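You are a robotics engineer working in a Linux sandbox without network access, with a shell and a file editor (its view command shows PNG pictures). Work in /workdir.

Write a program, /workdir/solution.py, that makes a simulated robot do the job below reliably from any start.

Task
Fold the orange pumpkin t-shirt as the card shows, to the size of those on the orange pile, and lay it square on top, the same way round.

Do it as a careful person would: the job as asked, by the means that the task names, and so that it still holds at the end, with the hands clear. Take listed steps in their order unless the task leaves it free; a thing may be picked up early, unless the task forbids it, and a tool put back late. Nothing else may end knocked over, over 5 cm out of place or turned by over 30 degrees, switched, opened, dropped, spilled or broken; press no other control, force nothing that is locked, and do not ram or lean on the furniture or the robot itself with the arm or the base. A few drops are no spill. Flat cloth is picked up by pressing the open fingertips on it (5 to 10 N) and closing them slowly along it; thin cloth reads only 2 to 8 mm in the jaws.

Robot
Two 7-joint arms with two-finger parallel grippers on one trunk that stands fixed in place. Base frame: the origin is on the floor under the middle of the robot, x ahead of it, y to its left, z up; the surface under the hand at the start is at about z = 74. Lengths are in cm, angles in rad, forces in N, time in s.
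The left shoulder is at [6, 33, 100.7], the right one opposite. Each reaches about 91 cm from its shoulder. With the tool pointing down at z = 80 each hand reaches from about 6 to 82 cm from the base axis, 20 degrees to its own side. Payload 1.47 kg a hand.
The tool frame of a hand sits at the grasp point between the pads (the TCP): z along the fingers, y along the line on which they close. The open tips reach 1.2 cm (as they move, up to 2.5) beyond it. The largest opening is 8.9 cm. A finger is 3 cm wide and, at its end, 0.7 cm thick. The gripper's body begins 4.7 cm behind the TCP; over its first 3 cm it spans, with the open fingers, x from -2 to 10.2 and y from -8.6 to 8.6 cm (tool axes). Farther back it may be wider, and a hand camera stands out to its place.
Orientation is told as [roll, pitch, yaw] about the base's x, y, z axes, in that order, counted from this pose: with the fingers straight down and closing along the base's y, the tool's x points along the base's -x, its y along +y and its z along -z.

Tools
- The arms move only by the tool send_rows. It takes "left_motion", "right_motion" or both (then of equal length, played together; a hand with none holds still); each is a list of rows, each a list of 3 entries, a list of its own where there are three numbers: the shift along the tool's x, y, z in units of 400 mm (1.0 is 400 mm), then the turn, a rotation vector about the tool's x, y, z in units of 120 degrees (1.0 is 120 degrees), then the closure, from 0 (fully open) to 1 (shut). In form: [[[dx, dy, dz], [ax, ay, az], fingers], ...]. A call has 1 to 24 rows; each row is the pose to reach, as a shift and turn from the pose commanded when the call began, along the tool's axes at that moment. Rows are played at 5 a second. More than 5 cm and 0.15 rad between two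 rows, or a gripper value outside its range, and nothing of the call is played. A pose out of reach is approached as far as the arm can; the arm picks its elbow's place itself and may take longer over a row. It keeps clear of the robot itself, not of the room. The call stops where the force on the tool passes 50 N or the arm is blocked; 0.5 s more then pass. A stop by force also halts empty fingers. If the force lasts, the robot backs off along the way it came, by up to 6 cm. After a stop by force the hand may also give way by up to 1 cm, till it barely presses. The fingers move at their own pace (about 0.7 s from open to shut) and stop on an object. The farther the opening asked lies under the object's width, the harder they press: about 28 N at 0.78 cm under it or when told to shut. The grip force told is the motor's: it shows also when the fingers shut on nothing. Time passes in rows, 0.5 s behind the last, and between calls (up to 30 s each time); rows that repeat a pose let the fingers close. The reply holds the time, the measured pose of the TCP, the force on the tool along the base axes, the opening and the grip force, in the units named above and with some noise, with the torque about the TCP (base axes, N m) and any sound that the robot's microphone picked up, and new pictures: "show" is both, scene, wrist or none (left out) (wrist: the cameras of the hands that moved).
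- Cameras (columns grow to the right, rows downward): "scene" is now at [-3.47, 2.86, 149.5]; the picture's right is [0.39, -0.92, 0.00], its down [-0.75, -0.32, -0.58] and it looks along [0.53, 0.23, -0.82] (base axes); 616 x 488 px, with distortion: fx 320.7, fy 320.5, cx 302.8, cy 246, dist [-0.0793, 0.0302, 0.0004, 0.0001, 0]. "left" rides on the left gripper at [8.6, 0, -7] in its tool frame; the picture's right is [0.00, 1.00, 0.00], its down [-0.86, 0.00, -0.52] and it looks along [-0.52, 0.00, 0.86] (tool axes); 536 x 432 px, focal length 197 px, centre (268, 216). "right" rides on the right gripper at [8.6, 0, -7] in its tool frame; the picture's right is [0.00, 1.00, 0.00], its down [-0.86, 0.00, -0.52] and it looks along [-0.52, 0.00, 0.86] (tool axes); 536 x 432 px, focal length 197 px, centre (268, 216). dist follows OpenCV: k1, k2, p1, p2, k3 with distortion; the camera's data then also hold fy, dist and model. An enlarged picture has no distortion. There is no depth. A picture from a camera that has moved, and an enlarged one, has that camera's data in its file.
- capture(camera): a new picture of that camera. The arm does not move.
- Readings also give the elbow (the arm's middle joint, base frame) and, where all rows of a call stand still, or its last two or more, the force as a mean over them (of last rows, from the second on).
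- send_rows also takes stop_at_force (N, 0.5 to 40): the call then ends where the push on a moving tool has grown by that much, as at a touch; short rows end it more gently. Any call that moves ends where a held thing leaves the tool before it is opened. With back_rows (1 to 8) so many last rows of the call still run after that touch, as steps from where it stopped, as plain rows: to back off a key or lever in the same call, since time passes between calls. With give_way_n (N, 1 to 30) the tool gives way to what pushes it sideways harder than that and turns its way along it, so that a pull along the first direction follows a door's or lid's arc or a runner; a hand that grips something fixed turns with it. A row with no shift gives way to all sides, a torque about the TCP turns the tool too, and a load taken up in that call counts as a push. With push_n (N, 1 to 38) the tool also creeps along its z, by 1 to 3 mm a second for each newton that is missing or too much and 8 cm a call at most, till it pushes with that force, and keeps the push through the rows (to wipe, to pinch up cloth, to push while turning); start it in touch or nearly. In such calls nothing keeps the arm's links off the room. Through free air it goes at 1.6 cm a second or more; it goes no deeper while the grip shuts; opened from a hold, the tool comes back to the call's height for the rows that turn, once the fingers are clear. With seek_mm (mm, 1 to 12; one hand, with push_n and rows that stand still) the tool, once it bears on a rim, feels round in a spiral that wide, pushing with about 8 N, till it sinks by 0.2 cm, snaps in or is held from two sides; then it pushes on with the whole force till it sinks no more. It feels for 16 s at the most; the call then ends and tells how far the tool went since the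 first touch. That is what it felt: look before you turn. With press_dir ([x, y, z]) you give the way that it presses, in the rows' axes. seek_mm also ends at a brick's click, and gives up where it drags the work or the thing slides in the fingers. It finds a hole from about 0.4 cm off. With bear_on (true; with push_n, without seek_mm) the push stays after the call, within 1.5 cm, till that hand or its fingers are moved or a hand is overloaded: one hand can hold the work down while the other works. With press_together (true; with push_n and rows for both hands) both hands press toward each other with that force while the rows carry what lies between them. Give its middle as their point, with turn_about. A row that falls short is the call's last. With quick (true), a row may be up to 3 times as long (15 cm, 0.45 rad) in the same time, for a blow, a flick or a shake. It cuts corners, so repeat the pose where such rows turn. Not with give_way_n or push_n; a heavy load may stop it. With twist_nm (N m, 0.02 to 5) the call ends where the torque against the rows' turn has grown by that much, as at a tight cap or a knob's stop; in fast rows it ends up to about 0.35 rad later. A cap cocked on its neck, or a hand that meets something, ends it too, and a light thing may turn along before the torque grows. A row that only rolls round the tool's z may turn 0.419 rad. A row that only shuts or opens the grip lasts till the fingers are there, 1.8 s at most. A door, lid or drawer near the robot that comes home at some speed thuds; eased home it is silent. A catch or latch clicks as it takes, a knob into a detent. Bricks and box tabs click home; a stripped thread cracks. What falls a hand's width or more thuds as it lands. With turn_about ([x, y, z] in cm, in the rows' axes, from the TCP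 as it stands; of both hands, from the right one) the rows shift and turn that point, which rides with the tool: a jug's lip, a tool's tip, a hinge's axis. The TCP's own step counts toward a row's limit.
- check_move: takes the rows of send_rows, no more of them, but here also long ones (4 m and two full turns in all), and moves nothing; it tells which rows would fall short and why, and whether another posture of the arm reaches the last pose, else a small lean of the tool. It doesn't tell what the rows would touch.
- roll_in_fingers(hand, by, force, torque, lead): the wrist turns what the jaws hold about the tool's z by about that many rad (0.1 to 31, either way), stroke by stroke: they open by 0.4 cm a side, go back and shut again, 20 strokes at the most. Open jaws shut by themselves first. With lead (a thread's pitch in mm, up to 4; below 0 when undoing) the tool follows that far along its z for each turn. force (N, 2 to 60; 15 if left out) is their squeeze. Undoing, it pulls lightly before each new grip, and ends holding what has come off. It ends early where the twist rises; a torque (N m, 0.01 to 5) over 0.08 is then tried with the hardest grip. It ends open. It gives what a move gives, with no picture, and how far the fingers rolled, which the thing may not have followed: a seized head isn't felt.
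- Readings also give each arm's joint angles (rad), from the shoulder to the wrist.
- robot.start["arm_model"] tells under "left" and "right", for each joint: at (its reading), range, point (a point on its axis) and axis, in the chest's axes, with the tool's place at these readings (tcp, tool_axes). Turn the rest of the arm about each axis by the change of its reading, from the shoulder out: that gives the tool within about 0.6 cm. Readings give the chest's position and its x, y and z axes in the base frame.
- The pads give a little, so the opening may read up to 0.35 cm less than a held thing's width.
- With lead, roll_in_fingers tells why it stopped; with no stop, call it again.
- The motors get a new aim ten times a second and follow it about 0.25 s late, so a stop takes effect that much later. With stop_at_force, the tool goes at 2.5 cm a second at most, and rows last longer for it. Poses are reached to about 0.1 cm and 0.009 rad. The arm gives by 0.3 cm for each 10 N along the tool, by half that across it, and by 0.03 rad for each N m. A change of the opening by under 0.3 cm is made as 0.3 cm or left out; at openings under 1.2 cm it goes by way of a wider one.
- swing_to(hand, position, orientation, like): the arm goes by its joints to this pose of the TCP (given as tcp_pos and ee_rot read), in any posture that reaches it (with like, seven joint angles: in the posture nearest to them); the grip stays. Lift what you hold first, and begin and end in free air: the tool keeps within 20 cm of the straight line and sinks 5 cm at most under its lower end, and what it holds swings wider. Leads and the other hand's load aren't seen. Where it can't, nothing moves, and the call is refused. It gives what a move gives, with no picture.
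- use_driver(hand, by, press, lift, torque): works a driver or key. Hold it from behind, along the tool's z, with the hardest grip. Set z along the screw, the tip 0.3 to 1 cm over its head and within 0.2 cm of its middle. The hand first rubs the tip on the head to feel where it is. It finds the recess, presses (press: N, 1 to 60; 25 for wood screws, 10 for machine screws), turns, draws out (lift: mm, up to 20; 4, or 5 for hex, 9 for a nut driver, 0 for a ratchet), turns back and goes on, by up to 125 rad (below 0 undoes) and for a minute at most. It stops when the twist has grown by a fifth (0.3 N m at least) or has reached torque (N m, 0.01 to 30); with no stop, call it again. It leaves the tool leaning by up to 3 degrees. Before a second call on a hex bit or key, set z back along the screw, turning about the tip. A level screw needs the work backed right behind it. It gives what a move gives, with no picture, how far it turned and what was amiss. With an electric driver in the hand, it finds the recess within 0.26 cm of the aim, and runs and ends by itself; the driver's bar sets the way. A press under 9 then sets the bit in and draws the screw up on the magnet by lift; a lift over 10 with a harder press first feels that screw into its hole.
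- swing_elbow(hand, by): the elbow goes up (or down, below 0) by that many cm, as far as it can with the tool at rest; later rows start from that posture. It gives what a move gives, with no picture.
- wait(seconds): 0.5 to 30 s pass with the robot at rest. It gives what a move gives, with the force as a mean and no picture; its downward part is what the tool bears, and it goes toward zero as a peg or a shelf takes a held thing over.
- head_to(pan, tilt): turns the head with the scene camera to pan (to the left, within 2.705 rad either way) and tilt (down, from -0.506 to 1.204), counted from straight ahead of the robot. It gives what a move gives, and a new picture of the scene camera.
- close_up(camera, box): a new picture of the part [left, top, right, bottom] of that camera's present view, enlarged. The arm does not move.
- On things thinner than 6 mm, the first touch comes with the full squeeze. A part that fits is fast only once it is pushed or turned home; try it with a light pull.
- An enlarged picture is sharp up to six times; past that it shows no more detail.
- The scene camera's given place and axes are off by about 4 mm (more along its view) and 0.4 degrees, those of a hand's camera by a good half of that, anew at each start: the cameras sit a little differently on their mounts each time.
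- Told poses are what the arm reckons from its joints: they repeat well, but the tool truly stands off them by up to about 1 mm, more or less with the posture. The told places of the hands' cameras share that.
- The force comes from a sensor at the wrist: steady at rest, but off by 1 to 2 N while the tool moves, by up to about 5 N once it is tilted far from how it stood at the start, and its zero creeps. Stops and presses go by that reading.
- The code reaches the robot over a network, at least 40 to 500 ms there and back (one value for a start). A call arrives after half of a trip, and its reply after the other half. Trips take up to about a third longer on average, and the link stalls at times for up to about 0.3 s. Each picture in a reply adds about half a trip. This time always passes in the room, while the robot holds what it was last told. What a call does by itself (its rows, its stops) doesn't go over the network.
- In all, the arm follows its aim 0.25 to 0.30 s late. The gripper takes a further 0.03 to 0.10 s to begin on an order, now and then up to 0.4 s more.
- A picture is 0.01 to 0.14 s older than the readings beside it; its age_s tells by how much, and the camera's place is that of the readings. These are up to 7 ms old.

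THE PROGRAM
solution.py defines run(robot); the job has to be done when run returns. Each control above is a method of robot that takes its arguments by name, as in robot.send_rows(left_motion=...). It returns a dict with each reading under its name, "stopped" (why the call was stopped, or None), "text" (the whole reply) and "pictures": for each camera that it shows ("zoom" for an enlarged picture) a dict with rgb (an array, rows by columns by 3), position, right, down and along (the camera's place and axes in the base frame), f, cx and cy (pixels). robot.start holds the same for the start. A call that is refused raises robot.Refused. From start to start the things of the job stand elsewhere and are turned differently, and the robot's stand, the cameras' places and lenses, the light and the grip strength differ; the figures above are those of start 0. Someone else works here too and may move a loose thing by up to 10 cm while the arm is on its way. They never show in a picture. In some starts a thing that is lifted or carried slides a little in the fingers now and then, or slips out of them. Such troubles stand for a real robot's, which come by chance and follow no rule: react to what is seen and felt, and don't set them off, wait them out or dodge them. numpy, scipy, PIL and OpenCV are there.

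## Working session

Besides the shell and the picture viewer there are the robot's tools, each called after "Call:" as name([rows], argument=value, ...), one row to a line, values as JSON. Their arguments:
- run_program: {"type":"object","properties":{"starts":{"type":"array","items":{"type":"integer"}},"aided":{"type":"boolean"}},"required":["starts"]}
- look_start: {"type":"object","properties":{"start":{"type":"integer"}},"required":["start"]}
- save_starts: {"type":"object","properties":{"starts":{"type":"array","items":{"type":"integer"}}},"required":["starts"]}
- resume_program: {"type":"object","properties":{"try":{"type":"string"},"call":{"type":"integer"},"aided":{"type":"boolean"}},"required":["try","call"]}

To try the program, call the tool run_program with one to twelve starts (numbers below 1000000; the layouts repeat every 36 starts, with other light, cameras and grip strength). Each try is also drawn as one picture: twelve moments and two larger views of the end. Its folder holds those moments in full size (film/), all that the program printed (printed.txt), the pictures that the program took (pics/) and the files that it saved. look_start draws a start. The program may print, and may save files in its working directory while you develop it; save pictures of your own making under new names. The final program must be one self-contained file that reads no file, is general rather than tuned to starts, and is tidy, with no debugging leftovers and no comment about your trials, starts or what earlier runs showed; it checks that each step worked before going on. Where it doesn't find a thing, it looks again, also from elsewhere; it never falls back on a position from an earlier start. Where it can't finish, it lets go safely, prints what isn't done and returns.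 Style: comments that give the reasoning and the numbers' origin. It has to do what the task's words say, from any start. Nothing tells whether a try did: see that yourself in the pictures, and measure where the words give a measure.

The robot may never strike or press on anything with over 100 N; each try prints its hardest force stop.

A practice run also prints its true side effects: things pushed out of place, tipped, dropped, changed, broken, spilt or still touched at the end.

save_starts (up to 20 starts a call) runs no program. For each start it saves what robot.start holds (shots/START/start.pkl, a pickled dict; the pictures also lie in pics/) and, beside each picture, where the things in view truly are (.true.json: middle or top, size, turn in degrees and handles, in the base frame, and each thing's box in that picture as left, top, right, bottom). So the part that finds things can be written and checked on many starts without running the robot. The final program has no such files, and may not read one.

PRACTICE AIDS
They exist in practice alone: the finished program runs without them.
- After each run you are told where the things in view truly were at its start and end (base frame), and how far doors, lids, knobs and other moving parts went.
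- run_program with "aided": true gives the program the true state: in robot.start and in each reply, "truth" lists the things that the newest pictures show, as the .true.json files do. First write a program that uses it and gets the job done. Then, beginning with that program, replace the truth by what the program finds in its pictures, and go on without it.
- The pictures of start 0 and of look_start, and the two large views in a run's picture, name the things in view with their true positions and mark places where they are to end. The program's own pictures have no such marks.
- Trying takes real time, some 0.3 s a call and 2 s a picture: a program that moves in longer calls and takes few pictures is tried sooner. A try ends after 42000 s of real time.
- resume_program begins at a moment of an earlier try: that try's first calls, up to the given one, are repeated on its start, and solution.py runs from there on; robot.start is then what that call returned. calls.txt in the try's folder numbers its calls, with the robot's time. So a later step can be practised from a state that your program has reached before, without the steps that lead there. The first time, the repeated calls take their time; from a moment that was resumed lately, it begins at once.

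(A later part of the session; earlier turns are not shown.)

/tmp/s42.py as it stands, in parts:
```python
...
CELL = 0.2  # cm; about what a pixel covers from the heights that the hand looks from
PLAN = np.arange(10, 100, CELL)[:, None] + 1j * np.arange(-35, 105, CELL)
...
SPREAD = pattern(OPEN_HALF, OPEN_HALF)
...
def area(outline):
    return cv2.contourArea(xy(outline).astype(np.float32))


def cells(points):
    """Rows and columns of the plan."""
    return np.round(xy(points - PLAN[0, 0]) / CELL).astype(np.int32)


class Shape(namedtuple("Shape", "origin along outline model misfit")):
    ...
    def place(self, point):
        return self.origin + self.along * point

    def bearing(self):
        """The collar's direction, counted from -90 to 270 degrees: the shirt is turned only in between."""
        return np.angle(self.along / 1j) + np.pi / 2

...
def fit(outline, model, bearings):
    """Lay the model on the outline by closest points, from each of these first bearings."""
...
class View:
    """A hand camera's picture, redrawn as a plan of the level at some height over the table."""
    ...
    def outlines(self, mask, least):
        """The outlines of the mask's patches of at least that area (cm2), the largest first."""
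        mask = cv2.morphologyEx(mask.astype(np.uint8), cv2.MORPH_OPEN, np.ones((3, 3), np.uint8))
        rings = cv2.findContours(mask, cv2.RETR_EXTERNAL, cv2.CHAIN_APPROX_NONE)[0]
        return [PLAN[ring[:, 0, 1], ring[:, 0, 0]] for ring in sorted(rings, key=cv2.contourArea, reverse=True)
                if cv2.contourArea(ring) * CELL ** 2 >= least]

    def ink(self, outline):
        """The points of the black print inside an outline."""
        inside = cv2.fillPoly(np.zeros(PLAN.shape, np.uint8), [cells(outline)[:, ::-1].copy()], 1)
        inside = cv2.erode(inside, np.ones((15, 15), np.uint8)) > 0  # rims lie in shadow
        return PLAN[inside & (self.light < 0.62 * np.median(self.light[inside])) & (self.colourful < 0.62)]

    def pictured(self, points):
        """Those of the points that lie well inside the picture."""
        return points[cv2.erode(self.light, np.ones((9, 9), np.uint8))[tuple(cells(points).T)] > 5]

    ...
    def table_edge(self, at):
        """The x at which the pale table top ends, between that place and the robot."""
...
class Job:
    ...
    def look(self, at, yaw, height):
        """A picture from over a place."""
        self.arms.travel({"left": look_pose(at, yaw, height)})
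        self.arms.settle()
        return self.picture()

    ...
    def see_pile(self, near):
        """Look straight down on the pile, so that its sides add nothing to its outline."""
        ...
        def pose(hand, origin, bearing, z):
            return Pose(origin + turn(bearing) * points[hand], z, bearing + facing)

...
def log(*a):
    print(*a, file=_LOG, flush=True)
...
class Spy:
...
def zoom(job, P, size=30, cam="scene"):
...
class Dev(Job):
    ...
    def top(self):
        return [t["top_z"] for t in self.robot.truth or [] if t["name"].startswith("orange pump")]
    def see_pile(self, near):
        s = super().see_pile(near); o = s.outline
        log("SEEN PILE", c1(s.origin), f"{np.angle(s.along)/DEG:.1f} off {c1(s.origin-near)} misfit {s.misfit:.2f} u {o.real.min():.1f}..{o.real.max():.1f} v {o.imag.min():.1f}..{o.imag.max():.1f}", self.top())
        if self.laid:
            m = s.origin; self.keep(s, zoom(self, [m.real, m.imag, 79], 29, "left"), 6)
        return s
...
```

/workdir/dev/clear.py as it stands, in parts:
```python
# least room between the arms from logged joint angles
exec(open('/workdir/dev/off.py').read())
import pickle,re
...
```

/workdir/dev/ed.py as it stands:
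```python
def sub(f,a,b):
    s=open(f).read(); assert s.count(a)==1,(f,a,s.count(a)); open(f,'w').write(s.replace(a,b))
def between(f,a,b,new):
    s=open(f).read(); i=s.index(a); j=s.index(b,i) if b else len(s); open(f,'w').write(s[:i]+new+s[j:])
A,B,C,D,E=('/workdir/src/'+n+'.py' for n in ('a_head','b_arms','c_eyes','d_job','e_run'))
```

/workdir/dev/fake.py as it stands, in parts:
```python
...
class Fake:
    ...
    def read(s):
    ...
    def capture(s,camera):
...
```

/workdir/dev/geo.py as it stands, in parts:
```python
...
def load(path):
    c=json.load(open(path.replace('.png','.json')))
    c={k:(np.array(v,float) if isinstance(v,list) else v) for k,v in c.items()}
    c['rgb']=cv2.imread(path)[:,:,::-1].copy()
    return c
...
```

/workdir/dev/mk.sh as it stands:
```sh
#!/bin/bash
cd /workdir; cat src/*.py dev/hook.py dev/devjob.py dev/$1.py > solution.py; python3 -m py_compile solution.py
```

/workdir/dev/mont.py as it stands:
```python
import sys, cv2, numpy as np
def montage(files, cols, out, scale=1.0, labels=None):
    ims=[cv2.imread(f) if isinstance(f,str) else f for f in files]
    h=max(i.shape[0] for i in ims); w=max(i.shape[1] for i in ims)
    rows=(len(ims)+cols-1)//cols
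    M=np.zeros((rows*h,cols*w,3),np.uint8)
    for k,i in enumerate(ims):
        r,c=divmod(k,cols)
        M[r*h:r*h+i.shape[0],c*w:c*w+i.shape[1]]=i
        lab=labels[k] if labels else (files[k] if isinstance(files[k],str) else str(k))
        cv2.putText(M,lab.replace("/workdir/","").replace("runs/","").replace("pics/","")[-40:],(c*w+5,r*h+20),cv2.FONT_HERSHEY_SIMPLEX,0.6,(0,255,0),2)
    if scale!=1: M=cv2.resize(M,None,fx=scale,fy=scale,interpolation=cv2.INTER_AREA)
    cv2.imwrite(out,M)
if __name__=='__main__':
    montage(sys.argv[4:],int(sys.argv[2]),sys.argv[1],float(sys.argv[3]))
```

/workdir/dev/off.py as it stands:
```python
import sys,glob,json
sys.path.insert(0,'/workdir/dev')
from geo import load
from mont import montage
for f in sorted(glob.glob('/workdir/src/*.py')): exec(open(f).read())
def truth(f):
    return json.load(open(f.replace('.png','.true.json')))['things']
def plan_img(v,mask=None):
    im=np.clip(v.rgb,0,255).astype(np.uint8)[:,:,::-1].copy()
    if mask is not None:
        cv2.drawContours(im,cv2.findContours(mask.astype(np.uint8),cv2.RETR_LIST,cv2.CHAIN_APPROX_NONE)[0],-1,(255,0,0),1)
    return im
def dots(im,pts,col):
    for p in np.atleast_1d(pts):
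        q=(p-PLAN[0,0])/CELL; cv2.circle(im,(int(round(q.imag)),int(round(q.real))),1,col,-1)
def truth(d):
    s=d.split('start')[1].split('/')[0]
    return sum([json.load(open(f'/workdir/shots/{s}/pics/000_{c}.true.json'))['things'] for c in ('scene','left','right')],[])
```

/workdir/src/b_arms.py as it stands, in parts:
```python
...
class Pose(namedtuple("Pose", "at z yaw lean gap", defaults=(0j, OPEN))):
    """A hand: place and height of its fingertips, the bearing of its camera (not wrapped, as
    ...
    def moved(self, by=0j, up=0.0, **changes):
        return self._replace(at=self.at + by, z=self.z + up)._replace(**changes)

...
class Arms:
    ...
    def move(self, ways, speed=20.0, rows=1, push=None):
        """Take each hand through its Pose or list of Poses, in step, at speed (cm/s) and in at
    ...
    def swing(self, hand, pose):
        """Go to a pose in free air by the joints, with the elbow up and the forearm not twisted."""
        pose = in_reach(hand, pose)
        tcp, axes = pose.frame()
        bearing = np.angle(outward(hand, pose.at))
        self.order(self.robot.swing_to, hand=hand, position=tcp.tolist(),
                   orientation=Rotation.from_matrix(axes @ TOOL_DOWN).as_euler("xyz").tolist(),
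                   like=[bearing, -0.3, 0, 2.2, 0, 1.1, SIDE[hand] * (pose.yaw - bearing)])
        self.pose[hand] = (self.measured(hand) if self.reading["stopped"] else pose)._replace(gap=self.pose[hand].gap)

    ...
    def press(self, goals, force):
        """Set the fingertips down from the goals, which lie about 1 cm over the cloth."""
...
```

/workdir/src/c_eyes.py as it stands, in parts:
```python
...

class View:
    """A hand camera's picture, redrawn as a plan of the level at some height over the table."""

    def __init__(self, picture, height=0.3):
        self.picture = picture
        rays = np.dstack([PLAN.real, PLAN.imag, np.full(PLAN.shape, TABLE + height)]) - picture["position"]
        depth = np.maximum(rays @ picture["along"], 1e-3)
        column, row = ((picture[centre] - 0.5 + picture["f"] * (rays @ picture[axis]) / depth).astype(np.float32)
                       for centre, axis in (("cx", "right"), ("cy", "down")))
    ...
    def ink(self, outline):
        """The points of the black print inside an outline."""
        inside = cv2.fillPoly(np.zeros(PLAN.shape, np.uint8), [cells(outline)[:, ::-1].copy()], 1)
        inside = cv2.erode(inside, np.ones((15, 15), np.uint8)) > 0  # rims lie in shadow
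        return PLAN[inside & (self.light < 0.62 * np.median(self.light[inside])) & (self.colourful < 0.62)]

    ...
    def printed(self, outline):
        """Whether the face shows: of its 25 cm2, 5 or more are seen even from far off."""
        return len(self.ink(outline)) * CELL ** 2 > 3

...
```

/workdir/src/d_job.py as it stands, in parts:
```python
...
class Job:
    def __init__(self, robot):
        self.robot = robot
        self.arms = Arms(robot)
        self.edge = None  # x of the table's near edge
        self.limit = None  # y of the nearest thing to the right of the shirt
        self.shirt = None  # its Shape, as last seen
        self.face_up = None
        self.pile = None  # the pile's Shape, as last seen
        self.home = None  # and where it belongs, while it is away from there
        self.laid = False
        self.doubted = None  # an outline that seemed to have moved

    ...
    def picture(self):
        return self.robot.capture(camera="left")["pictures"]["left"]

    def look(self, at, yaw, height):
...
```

View /tmp/a.png

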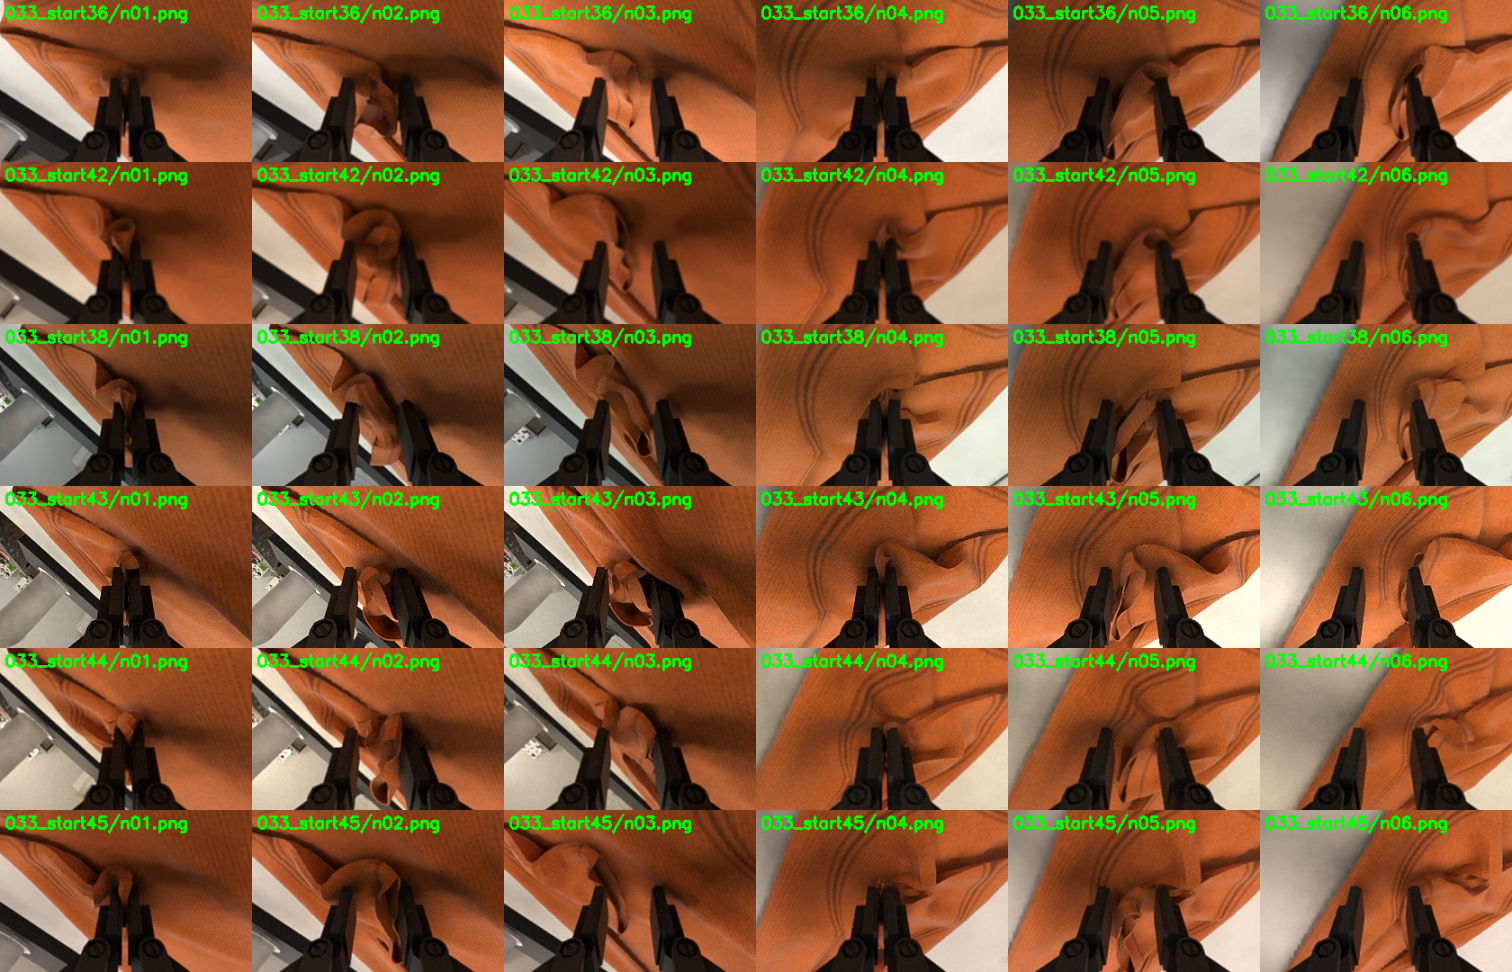

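```bash
cd /workdir && cat > /tmp/ink.py <<'X'
exec(open('/workdir/dev/off.py').read())
for d in sorted(glob.glob('runs/03[23]*')+glob.glob('runs/026*')):
    fs=sorted(glob.glob(d+'/pics/*left.png'))
    ps=[(f,json.load(open(f.replace('png','json')))['position']) for f in fs]
    c=[f for f,p in ps if p[1]>58 and abs(p[2]-114)<1] or [f for f,p in ps if abs(p[2]-132)<2]
    if not c: continue
    v=View(load(c[0]),4)
    os_=[o for o in v.outlines(v.orange&(PLAN.real>27),200) if o.mean().imag>55 and area(o)<550]
    if not os_: print(d,'none'); continue
    o=os_[0]
    ins=cv2.erode(cv2.fillPoly(np.zeros(PLAN.shape,np.uint8),[cells(o)[:,::-1].copy()],1),np.ones((15,15),np.uint8))>0
    dark=ins&(v.light<.62*np.median(v.light[ins]))
    tab=(abs(PLAN-o.mean()-8+12j)<5)&~v.orange
    m=lambda k:np.median(v.rgb[k],0).round().astype(int).tolist()
    print(d[5:],'cloth',m(ins),'ink',m(dark),'table',m(tab),'tcol %.2f'%np.median(v.colourful[tab]),'dark %.0f ink %.0f'%(dark.sum()*.04,len(v.ink(o))*.04))
X
python3 /tmp/ink.py; python3 dev/mont.py /tmp/a.png 3 0.8 runs/033_start42/pics/{009,129,120}_left.png
```

```text
032_start37 cloth [184, 98, 37] ink [80, 47, 31] table [234, 240, 227] tcol 0.05 dark 21 ink 10
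032_start41 cloth [162, 82, 32] ink [68, 39, 27] table [214, 212, 202] tcol 0.06 dark 22 ink 11
032_start53 cloth [159, 80, 30] ink [70, 39, 26] table [214, 210, 200] tcol 0.06 dark 20 ink 9
032_start55 cloth [144, 68, 24] ink [62, 33, 21] table [177, 165, 153] tcol 0.14 dark 21 ink 6
033_start36 cloth [168, 84, 32] ink [73, 40, 27] table [222, 214, 204] tcol 0.08 dark 21 ink 9
033_start38 cloth [167, 87, 33] ink [71, 42, 28] table [221, 224, 211] tcol 0.06 dark 22 ink 11
033_start39 cloth [199, 103, 40] ink [85, 50, 34] table [256, 256, 254] tcol 0.01 dark 21 ink 11
033_start40 cloth [182, 90, 33] ink [77, 43, 27] table [243, 232, 213] tcol 0.12 dark 21 ink 8
033_start42 cloth [173, 78, 26] ink [77, 39, 23] table [218, 195, 171] tcol 0.22 dark 19 ink 1
033_start43 cloth [205, 101, 37] ink [87, 49, 31] table [255, 252, 228] tcol 0.11 dark 21 ink 8
033_start44 cloth [178, 84, 28] ink [77, 40, 24] table [228, 208, 181] tcol 0.21 dark 21 ink 3
033_start45 cloth [176, 83, 30] ink [76, 40, 26] table [227, 209, 194] tcol 0.15 dark 21 ink 6
```

View /tmp/a.png

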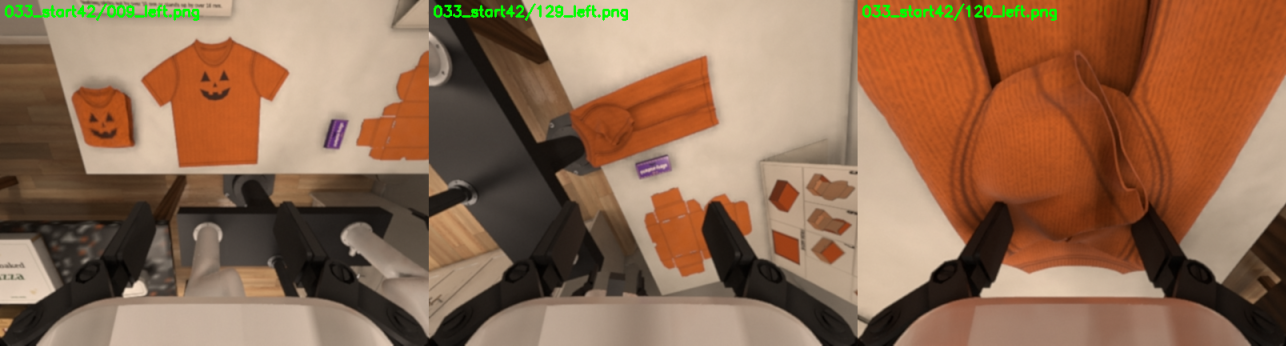

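```bash
cd /workdir && python3 - <<'X'
exec(open('/workdir/dev/ed.py').read())
sub(D,'''        return self.robot.capture(camera="left")["pictures"]["left"]
''','''        """A picture of the left hand's camera, freed of its colour cast."""
        picture = self.robot.capture(camera="left")["pictures"]["left"]
        if self.cast is None:
            self.cast = colour_cast(picture["rgb"])
        return dict(picture, rgb=picture["rgb"] / self.cast)
''')
sub(D,'''        self.edge = None  # x''','''        self.cast = None  # of the left camera's colours
        self.edge = None  # x''')
sub(C,'''class View:''','''def colour_cast(rgb):
    """In a picture of the whole table, the palest part is its top, which is nearly white."""
    pale = np.min(rgb, axis=2)
    white = np.median(np.asarray(rgb)[pale >= np.percentile(pale, 88)], axis=0)
    return white / white[0]


class View:''')
sub(C,'''        return PLAN[inside & (self.light < 0.62 * np.median(self.light[inside])) & (self.colourful < 0.62)]''',
'''        # The print has 0.4 of the cloth's brightness and, unlike a shadow, less colour: 0.6 against 0.8.
        return PLAN[inside & (self.light < 0.62 * np.median(self.light[inside]))
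                    & (self.colourful < np.median(self.colourful[inside]) - 0.08)]''')
sub(C,'''"""Whether the face shows: of its 25 cm2, 5 or more are seen even from far off."""
        return len(self.ink(outline)) * CELL ** 2 > 3''','''"""Whether the face shows: it covers about 20 cm2."""
        return len(self.ink(outline)) * CELL ** 2 > 6''')
X
cat > /tmp/ink.py <<'X'
exec(open('/workdir/dev/off.py').read())
for d in sorted(glob.glob('runs/03[123]*')+glob.glob('runs/02[678]*')):
    fs=sorted(glob.glob(d+'/pics/*left.png'))[1:]
    c=[f for f in fs if json.load(open(f.replace('png','json')))['position'][2]>112]
    cast=colour_cast(load(c[0])['rgb']); inks=[]
    for k,f in enumerate(c[:12]):
        p=load(f); p['rgb']=p['rgb']/cast; v=View(p,1.5)
        if k==0:
            v0=View(p); at=complex(*p['position'][:2]); edge=v0.table_edge(at)
            sh=[fit(o,SPREAD,[1]) for o in v0.outlines(v0.orange&(PLAN.real>edge),700) if o.mean().imag>0]
            tc=np.percentile(v0.colourful[(abs(PLAN-edge-30-2j)<3)],90)
        inks+=[round(len(v.ink(o))*.04,1) for o in v.outlines(v.orange&(PLAN.real>edge),270) if -5<o.mean().imag<82 and len(v.pictured(o))==len(o)]
    inks=np.array(inks)
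    print(d[5:],cast.round(2),'edge %.1f misfit %.2f tcol %.2f'%(edge,sh[0].misfit,tc),'no<=',inks[inks<6].max(initial=0),'yes>=',inks[inks>=6].min())
X
python3 /tmp/ink.py
```

```text
026_start1 [1.   1.   0.93] edge 34.6 misfit 0.28 tcol 0.01 no<= 0.0 yes>= 20.2
026_start10 [1.   0.9  0.81] edge 24.6 misfit 0.22 tcol 0.01 no<= 0.0 yes>= 19.3
026_start13 [1.   0.94 0.86] edge 34.2 misfit 0.36 tcol 0.01 no<= 0.0 yes>= 18.3
026_start17 [1.   0.97 0.96] edge 24.6 misfit 0.42 tcol 0.01 no<= 0.0 yes>= 19.1
026_start19 [1.   1.04 1.04] edge 34.6 misfit 0.38 tcol 0.01 no<= 0.0 yes>= 22.1
026_start2 [1.   0.97 0.88] edge 29.8 misfit 0.31 tcol 0.01 no<= 0.0 yes>= 19.2
026_start3 [1.   0.98 0.87] edge 29.8 misfit 0.23 tcol 0.03 no<= 0.0 yes>= 18.4
026_start4 [1.   0.99 0.91] edge 34.8 misfit 0.36 tcol 0.04 no<= 0.0 yes>= 18.8
026_start5 [1.   1.   0.97] edge 29.6 misfit 0.38 tcol 0.01 no<= 0.0 yes>= 19.9
026_start6 [1.   0.97 0.87] edge 34.4 misfit 0.38 tcol 0.01 no<= 0.0 yes>= 18.5
026_start7 [1.   0.98 0.93] edge 29.8 misfit 0.29 tcol 0.01 no<= 0.0 yes>= 19.8
026_start8 [1.   0.94 0.87] edge 24.4 misfit 0.34 tcol 0.01 no<= 0.0 yes>= 17.8
027_start1 [1.   0.99 0.93] edge 34.6 misfit 0.29 tcol 0.01 no<= 0.0 yes>= 19.4
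027_start10 [1.   0.9  0.81] edge 24.6 misfit 0.23 tcol 0.01 no<= 0.0 yes>= 17.6
027_start17 [1.   0.97 0.95] edge 24.6 misfit 0.42 tcol 0.01 no<= 0.0 yes>= 17.8
027_start19 [1.   1.04 1.04] edge 34.6 misfit 0.38 tcol 0.01 no<= 0.0 yes>= 21.3
027_start3 [1.   0.97 0.86] edge 29.8 misfit 0.24 tcol 0.04 no<= 0.0 yes>= 16.8
027_start5 [1.   0.99 0.97] edge 29.6 misfit 0.39 tcol 0.01 no<= 0.0 yes>= 18.3
028_start1 [1.   0.99 0.93] edge 34.6 misfit 0.29 tcol 0.01 no<= 0.0 yes>= 19.4
028_start10 [1.   0.9  0.81] edge 24.6 misfit 0.23 tcol 0.01 no<= 0.0 yes>= 17.8
028_start17 [1.   0.97 0.95] edge 24.6 misfit 0.42 tcol 0.01 no<= 0.0 yes>= 17.8
028_start19 [1.   1.04 1.04] edge 34.6 misfit 0.38 tcol 0.01 no<= 0.0 yes>= 21.2
028_start3 [1.   0.97 0.86] edge 29.6 misfit 0.24 tcol 0.04 no<= 0.0 yes>= 17.0
028_start5 [1.   0.99 0.97] edge 29.4 misfit 0.39 tcol 0.01 no<= 0.0 yes>= 18.4
031_start37 [1.   1.04 0.98] edge 34.6 misfit 0.38 tcol 0.03 no<= 0.0 yes>= 18.7
031_start46 [1.   0.96 0.88] edge 24.4 misfit 0.31 tcol 0.02 no<= 0.0 yes>= 17.3
032_start37 [1.   1.03 0.98] edge 34.6 misfit 0.37 tcol 0.03 no<= 0.0 yes>= 18.7
032_start41 [1.   0.99 0.94] edge 29.4 misfit 0.36 tcol 0.01 no<= 0.0 yes>= 19.6
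032_start53 [1.   0.97 0.93] edge 25.4 misfit 0.52 tcol 0.01 no<= 0.0 yes>= 16.0
032_start55 [1.   0.94 0.87] edge 34.4 misfit 0.33 tcol 0.02 no<= 0.0 yes>= 19.0
033_start36 [1.   0.97 0.92] edge 29.8 misfit 0.41 tcol 0.05 no<= 0.0 yes>= 17.7
033_start38 [1.   1.   0.94] edge 30.0 misfit 0.34 tcol 0.01 no<= 0.0 yes>= 18.7
033_start39 [1. 1. 1.] edge 29.8 misfit 0.30 tcol 0.00 no<= 0.0 yes>= 18.5
033_start40 [1.   0.96 0.87] edge 34.4 misfit 0.35 tcol 0.01 no<= 0.0 yes>= 17.7
033_start42 [1.   0.89 0.78] edge 34.6 misfit 0.45 tcol 0.00 no<= 0.0 yes>= 15.2
033_start43 [1.   0.95 0.86] edge 29.4 misfit 0.31 tcol 0.01 no<= 0.0 yes>= 16.9
033_start44 [1.   0.91 0.79] edge 24.6 misfit 0.29 tcol 0.01 no<= 0.0 yes>= 15.3
033_start45 [1.   0.92 0.85] edge 29.8 misfit 0.37 tcol 0.01 no<= 0.0 yes>= 17.5
```

```bash
cd /workdir && python3 dev/mont.py /tmp/a.png 4 1 runs/033_start36/k0{1,3}.png runs/033_start45/k0{1,3}.png; grep -E "^[0-9]+ .*flip/(lift|lay)" -A2 runs/033_start36/log.txt runs/033_start42/log.txt | cut -c6-120; grep TRUTH runs/033_start36/log.txt | sed -n 3p | cut -c1-200;  grep TRUTH runs/033_start45/log.txt | sed -n 3p | cut -c1-200
```

```text
033_start36/log.txt:15 send_rows flip/lift t=36.5 w=226
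033_start36/log.txt-     l [75.2, 25.5, 118.7] F[-0.5, -0.7, 0.1] g0.4 q[0.06, 0.28, 0.04, 1.36, 0.02, 0.8, 1.52]
033_start36/log.txt-     r [71.4, -1.8, 116.3] F[-0.8, -2.3, -1.1] g0.45 q[0.24, 0.57, 0.57, 1.01, -0.85, 1.18, -0.
033_start36/log.txt:16 send_rows flip/lay t=41.4 w=333
033_start36/log.txt-     l [35.4, 31.1, 78.8] F[0.1, -0.2, -0.4] g0.35 q[0.04, -0.2, 0.03, 2.86, 0.02, 0.48, 1.27]
033_start36/log.txt-     r [34.2, 3.5, 79.0] F[0.1, -0.1, 0.0] g0.4 q[0.14, 0.37, 0.78, 2.26, -0.43, 0.65, 0.0]

033_start42/log.txt:21 send_rows flip/lift t=43.4 w=228
033_start42/log.txt-     l [80.0, 25.4, 119.0] F[0.1, 0.1, -0.7] g0.33 q[-0.26, 0.56, 0.61, 1.02, -0.39, 0.94, 1.7]
033_start42/log.txt-     r [76.0, -1.8, 116.2] F[-0.9, 2.1, -0.2] g0.39 q[0.22, 0.69, 0.6, 0.89, -0.96, 1.09, -0.62
033_start42/log.txt:22 send_rows flip/lay t=48.2 w=326
033_start42/log.txt-     l [40.2, 31.0, 79.0] F[0.2, 0.5, 0.3] g0.33 q[-0.66, -0.07, 0.74, 2.7, 0.09, 0.49, 1.22]
033_start42/log.txt-     r [38.9, 3.5, 79.1] F[-0.4, 0.7, 0.4] g0.27 q[0.03, 0.5, 0.83, 2.13, -0.55, 0.74, -0.0]
     TRUTH [[[50.3, 16.2, 74.4], 76.5, [[52.9, -4.3, 74.2], [30.6, 2.1, 75.2], [33.3, 32.4, 75.7], [74.4, 16.7, 74.1]], [56.5, 32.7, 74.2]]]
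     TRUTH [[[50.7, 21.2, 74.4], 75.9, [[56.5, -2.0, 74.2], [31.8, 6.8, 75.0], [33.2, 37.2, 75.4], [73.5, 21.5, 74.1]], [56.7, 38.0, 74.2]]]
```

View /tmp/a.png

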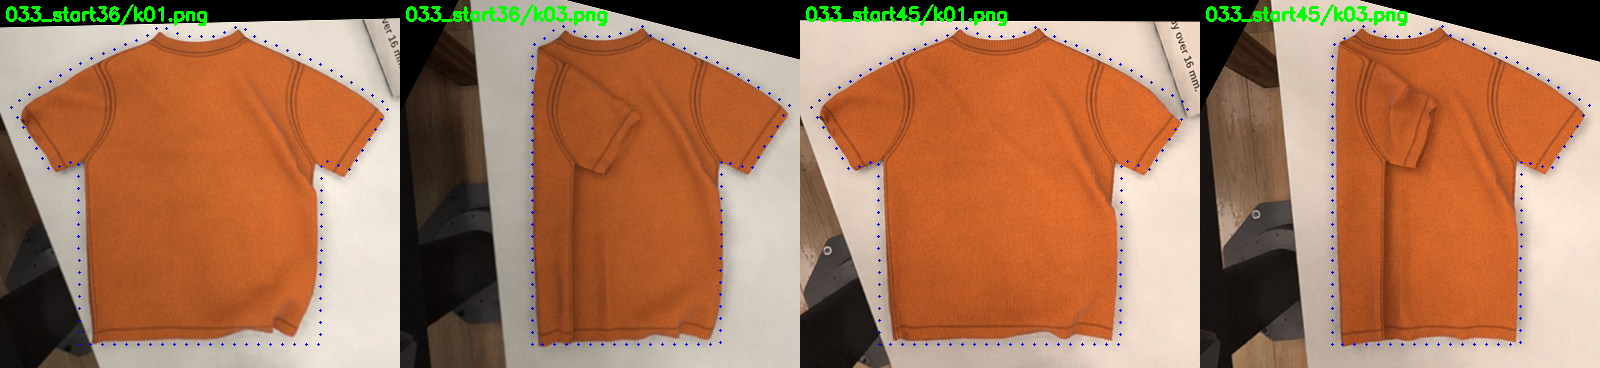

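```bash
cd /workdir && grep -n "close_up" runs/033_start43/calls.txt | tail -5 | cut -c1-120; cat > dev/t_res.py <<'E'
V = {}
def stereo(job, mid, name):
    ps = []
    for d in (-4j, 4j):
        job.look(mid + d, 0, 36); ps.append(zoom(job, [mid.real, mid.imag, 80], 27, "left"))
    import pickle; pickle.dump((mid, ps), open(name + ".pkl", "wb")); log("NOTE", name, job.top())
def run(robot):
    robot = Spy(robot); job = Dev(robot); job.cast = np.array([1, .95, .86]); job.edge = 29.5; job.laid = True
    s = job.see_pile(49 + 27j); arms = job.arms
    stereo(job, s.origin, "s0")
    for k, spots in enumerate(([0j], [-6 + 0j, 4 + 0j, -3 + 0j])):
        for u in spots:
            for gap in ((3,) if k == 0 else (7,)):
                arms.press({"left": Pose(s.place(u), 7.5, s.bearing(), 0j, gap)}, 8)
                arms.move({"left": arms.pose["left"].moved(up=4)}, 5)
        stereo(job, s.origin, f"s{k+1}")
E
dev/mk.sh t_res
```

```text
117:117 254.5 s close_up
151:151 334.1 s close_up
152:152 334.7 s close_up
162:162 358.2 s close_up
172:172 379.2 s close_up
```

Call:
resume_program(try="033_start43", call=152, aided=true)

```text
start 43: the program ran to its end; ended at 409 s after 53 calls; force stops 0; side effects: costume pile was pushed out of place; picture: runs/034_start43/film.png
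truly, at the start (base frame, cm): orange pumpkin t-shirt middle [53.4, 32.7, 74.2], its own corners (two of the hem, then the upper outer ends) [[30.9, 44.5, 74.2], [35.4, 14.7, 74.2], [66.8, 11.4, 74.3], [59.9, 56.9, 74.3]], the middle of its top edge [71.2, 35.4, 74.2], 100% lying open; fudge bar middle [44.5, -7.5, 75.1], turned -4.0 degrees; orange treat box left inner wall middle [45.0, -19.2, 74.1], turned to 0.0 degrees (shut 90.0, open 0.0); folded pumpkin t-shirt middle [46.0, 68.9, 77.0], turned -86.0 degrees; folded pumpkin t-shirt middle [45.6, 68.2, 75.0], turned -89.0 degrees; orange treat box left wall top middle [45.0, -21.9, 74.1], turned to 0.0 degrees (shut 90.0, open 0.0); orange treat box left outer wall middle [45.0, -24.7, 74.1], turned to -0.0 degrees (shut 90.0, open 0.0); orange treat box left back ear middle [52.6, -25.3, 74.1], turned to 0.0 degrees (shut 90.0, open 0.0); orange treat box left front ear middle [37.4, -25.3, 74.1], turned to -0.0 degrees (shut 90.0, open 0.0); orange treat box left lid wing middle [60.4, -26.6, 74.1], turned to 0.0 degrees (shut 90.0, open 0.0)
truly, at the end (base frame, cm): orange pumpkin t-shirt middle [47.2, 28.6, 79.2], its own corners (two of the hem, then the upper outer ends) [[55.6, 31.9, 78.9], [55.6, 23.9, 78.5], [50.0, 33.7, 79.9], [49.8, 25.6, 78.6]], the middle of its top edge [57.5, 30.4, 78.2], 28% lying open; orange treat box left front ear middle [37.4, -25.3, 74.1], turned to -0.0 degrees (shut 90.0, open 0.0); orange treat box front wall middle [37.3, -36.0, 74.1], turned to 0.0 degrees (shut 90.0, open 0.0); orange treat box left outer wall middle [45.0, -24.7, 74.1], turned to -0.0 degrees (shut 90.0, open 0.0); orange treat box left wall top middle [45.0, -21.9, 74.1], turned to 0.0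 degrees (shut 90.0, open 0.0); orange treat box left inner wall middle [45.0, -19.2, 74.1], turned to 0.0 degrees (shut 90.0, open 0.0); orange treat box middle [45.0, -36.0, 74.1], turned -90.0 degrees; folded pumpkin t-shirt middle [48.8, 28.0, 77.0], turned -88.0 degrees; orange treat box left back ear middle [52.6, -25.3, 74.1], turned to 0.0 degrees (shut 90.0, open 0.0); folded pumpkin t-shirt middle [48.3, 27.3, 75.0], turned -90.0 degrees; orange treat box right front ear middle [37.4, -46.8, 74.1], turned to -0.0 degrees (shut 90.0, open 0.0); orange treat box back wall middle [52.7, -36.0, 74.1], turned to -0.0 degrees (shut 90.0, open 0.0); fudge bar middle [44.5, -7.5, 75.1], turned -4.0 degrees; orange treat box right outer wall middle [45.0, -47.3, 74.1], turned to -0.0 degrees (shut 90.0, open 0.0); orange treat box right wall top middle [45.0, -50.1, 74.1], turned to 0.0 degrees (shut 90.0, open 0.0); orange treat box left lid wing middle [60.4, -26.6, 74.1], turned to 0.0 degrees (shut 90.0, open 0.0)
truly, parts that move: orange treat box left inner wall turns from 90 (shut) to 0 (open) degrees: 0 at the start, 0 to 0 on the way, 0 at the end; orange treat box left wall top turns from 90 (shut) to 0 (open) degrees: 0 at the start, 0 to 0 on the way, 0 at the end; orange treat box left outer wall turns from 90 (shut) to 0 (open) degrees: -0 at the start, -0 to -0 on the way, -0 at the end; orange treat box left back ear turns from 90 (shut) to 0 (open) degrees: 0 at the start, 0 to 0 on the way, 0 at the end; orange treat box left front ear turns from 90 (shut) to 0 (open) degrees: -0 at the start, -0 to -0 on the way, -0 at the end; orange treat box left lid wing turns from 90 (shut) to 0 (open) degrees: 0 at the start, 0 to 0 on the way, 0 at the end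; orange treat box back wall turns from 90 (shut) to 0 (open) degrees: -0 at the start, -0 to -0 on the way, -0 at the end; orange treat box front wall turns from 90 (shut) to 0 (open) degrees: 0 at the start, 0 to 0 on the way, 0 at the end
```

```bash
cd /workdir && grep -E "NOTE|SEEN" runs/034_start43/log.txt; cat > dev/stereo.py <<'X'
import sys,pickle,numpy as np,cv2
def hmap(f):
    mid,ps=pickle.load(open(f,'rb')); k=14; n=24*k
    X=mid.real+12-np.arange(n)[:,None]/k+np.zeros((n,n)); Y=mid.imag+12-np.arange(n)/k+np.zeros((n,n))
    def warp(p,h,im):
        r=np.dstack([X,Y,np.zeros((n,n))+h])-p['position']; d=r@p['along']
        return cv2.remap(im,(p['cx']-.5+p['f']*(r@p['right'])/d).astype(np.float32),(p['cy']-.5+p['f']*(r@p['down'])/d).astype(np.float32),cv2.INTER_LINEAR)
    gs=[]
    for p in ps:
        g=np.log(np.asarray(p['rgb'],np.float32)[...,:2].sum(2)+5); gs.append(np.clip(cv2.GaussianBlur(g,(0,0),.7)-cv2.GaussianBlur(g,(0,0),3),-.03,.03))
    hs=np.arange(77.5,83,.05); S=[]; B=lambda a:cv2.GaussianBlur(a,(0,0),8)
    for h in hs:
        a,b=(warp(p,h,g) for p,g in zip(ps,gs)); S.append(B(a*b)/np.sqrt(B(a*a)*B(b*b)+1e-14))
    H=hs[np.argmax(S,0)]; rgb=warp(ps[0],80.5,np.asarray(ps[0]['rgb'])); m=rgb[...,2]<.55*rgb[...,0]
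    im=cv2.addWeighted(cv2.applyColorMap(np.clip((H-78)/4.2*255,0,255).astype(np.uint8),cv2.COLORMAP_JET),.7,rgb[...,::-1].copy(),.3,0); im[~m]=255
    for r in range(40,n-20,32):
        for c in range(56,n-40,44): cv2.putText(im,'%.1f'%(H[r,c]-78),(c-12,r+4),0,.42,(0,0,0),1)
    print(f,np.percentile(H[cv2.erode(m.astype(np.uint8),np.ones((15,15)))>0]-78,[10,50,90,98]).round(1))
    return np.vstack([im,rgb[...,::-1]])
cv2.imwrite('/tmp/a.png',np.hstack([hmap(f) for f in sys.argv[1:]]))
X
python3 dev/stereo.py runs/034_start43/s?.pkl
```

```text
SEEN PILE (48.3,28.5) 3.3 off (-0.7,1.5) misfit 0.39 u -9.7..9.3 v -9.0..8.7 [81.8]
NOTE s0 [81.8]
NOTE s1 [81.6]
NOTE s2 [81.2]
runs/034_start43/s0.pkl [1.7 2.5 3.1 3.3]
runs/034_start43/s1.pkl [1.6 2.3 3.  3.2]
runs/034_start43/s2.pkl [1.5 2.  2.7 2.9]
```

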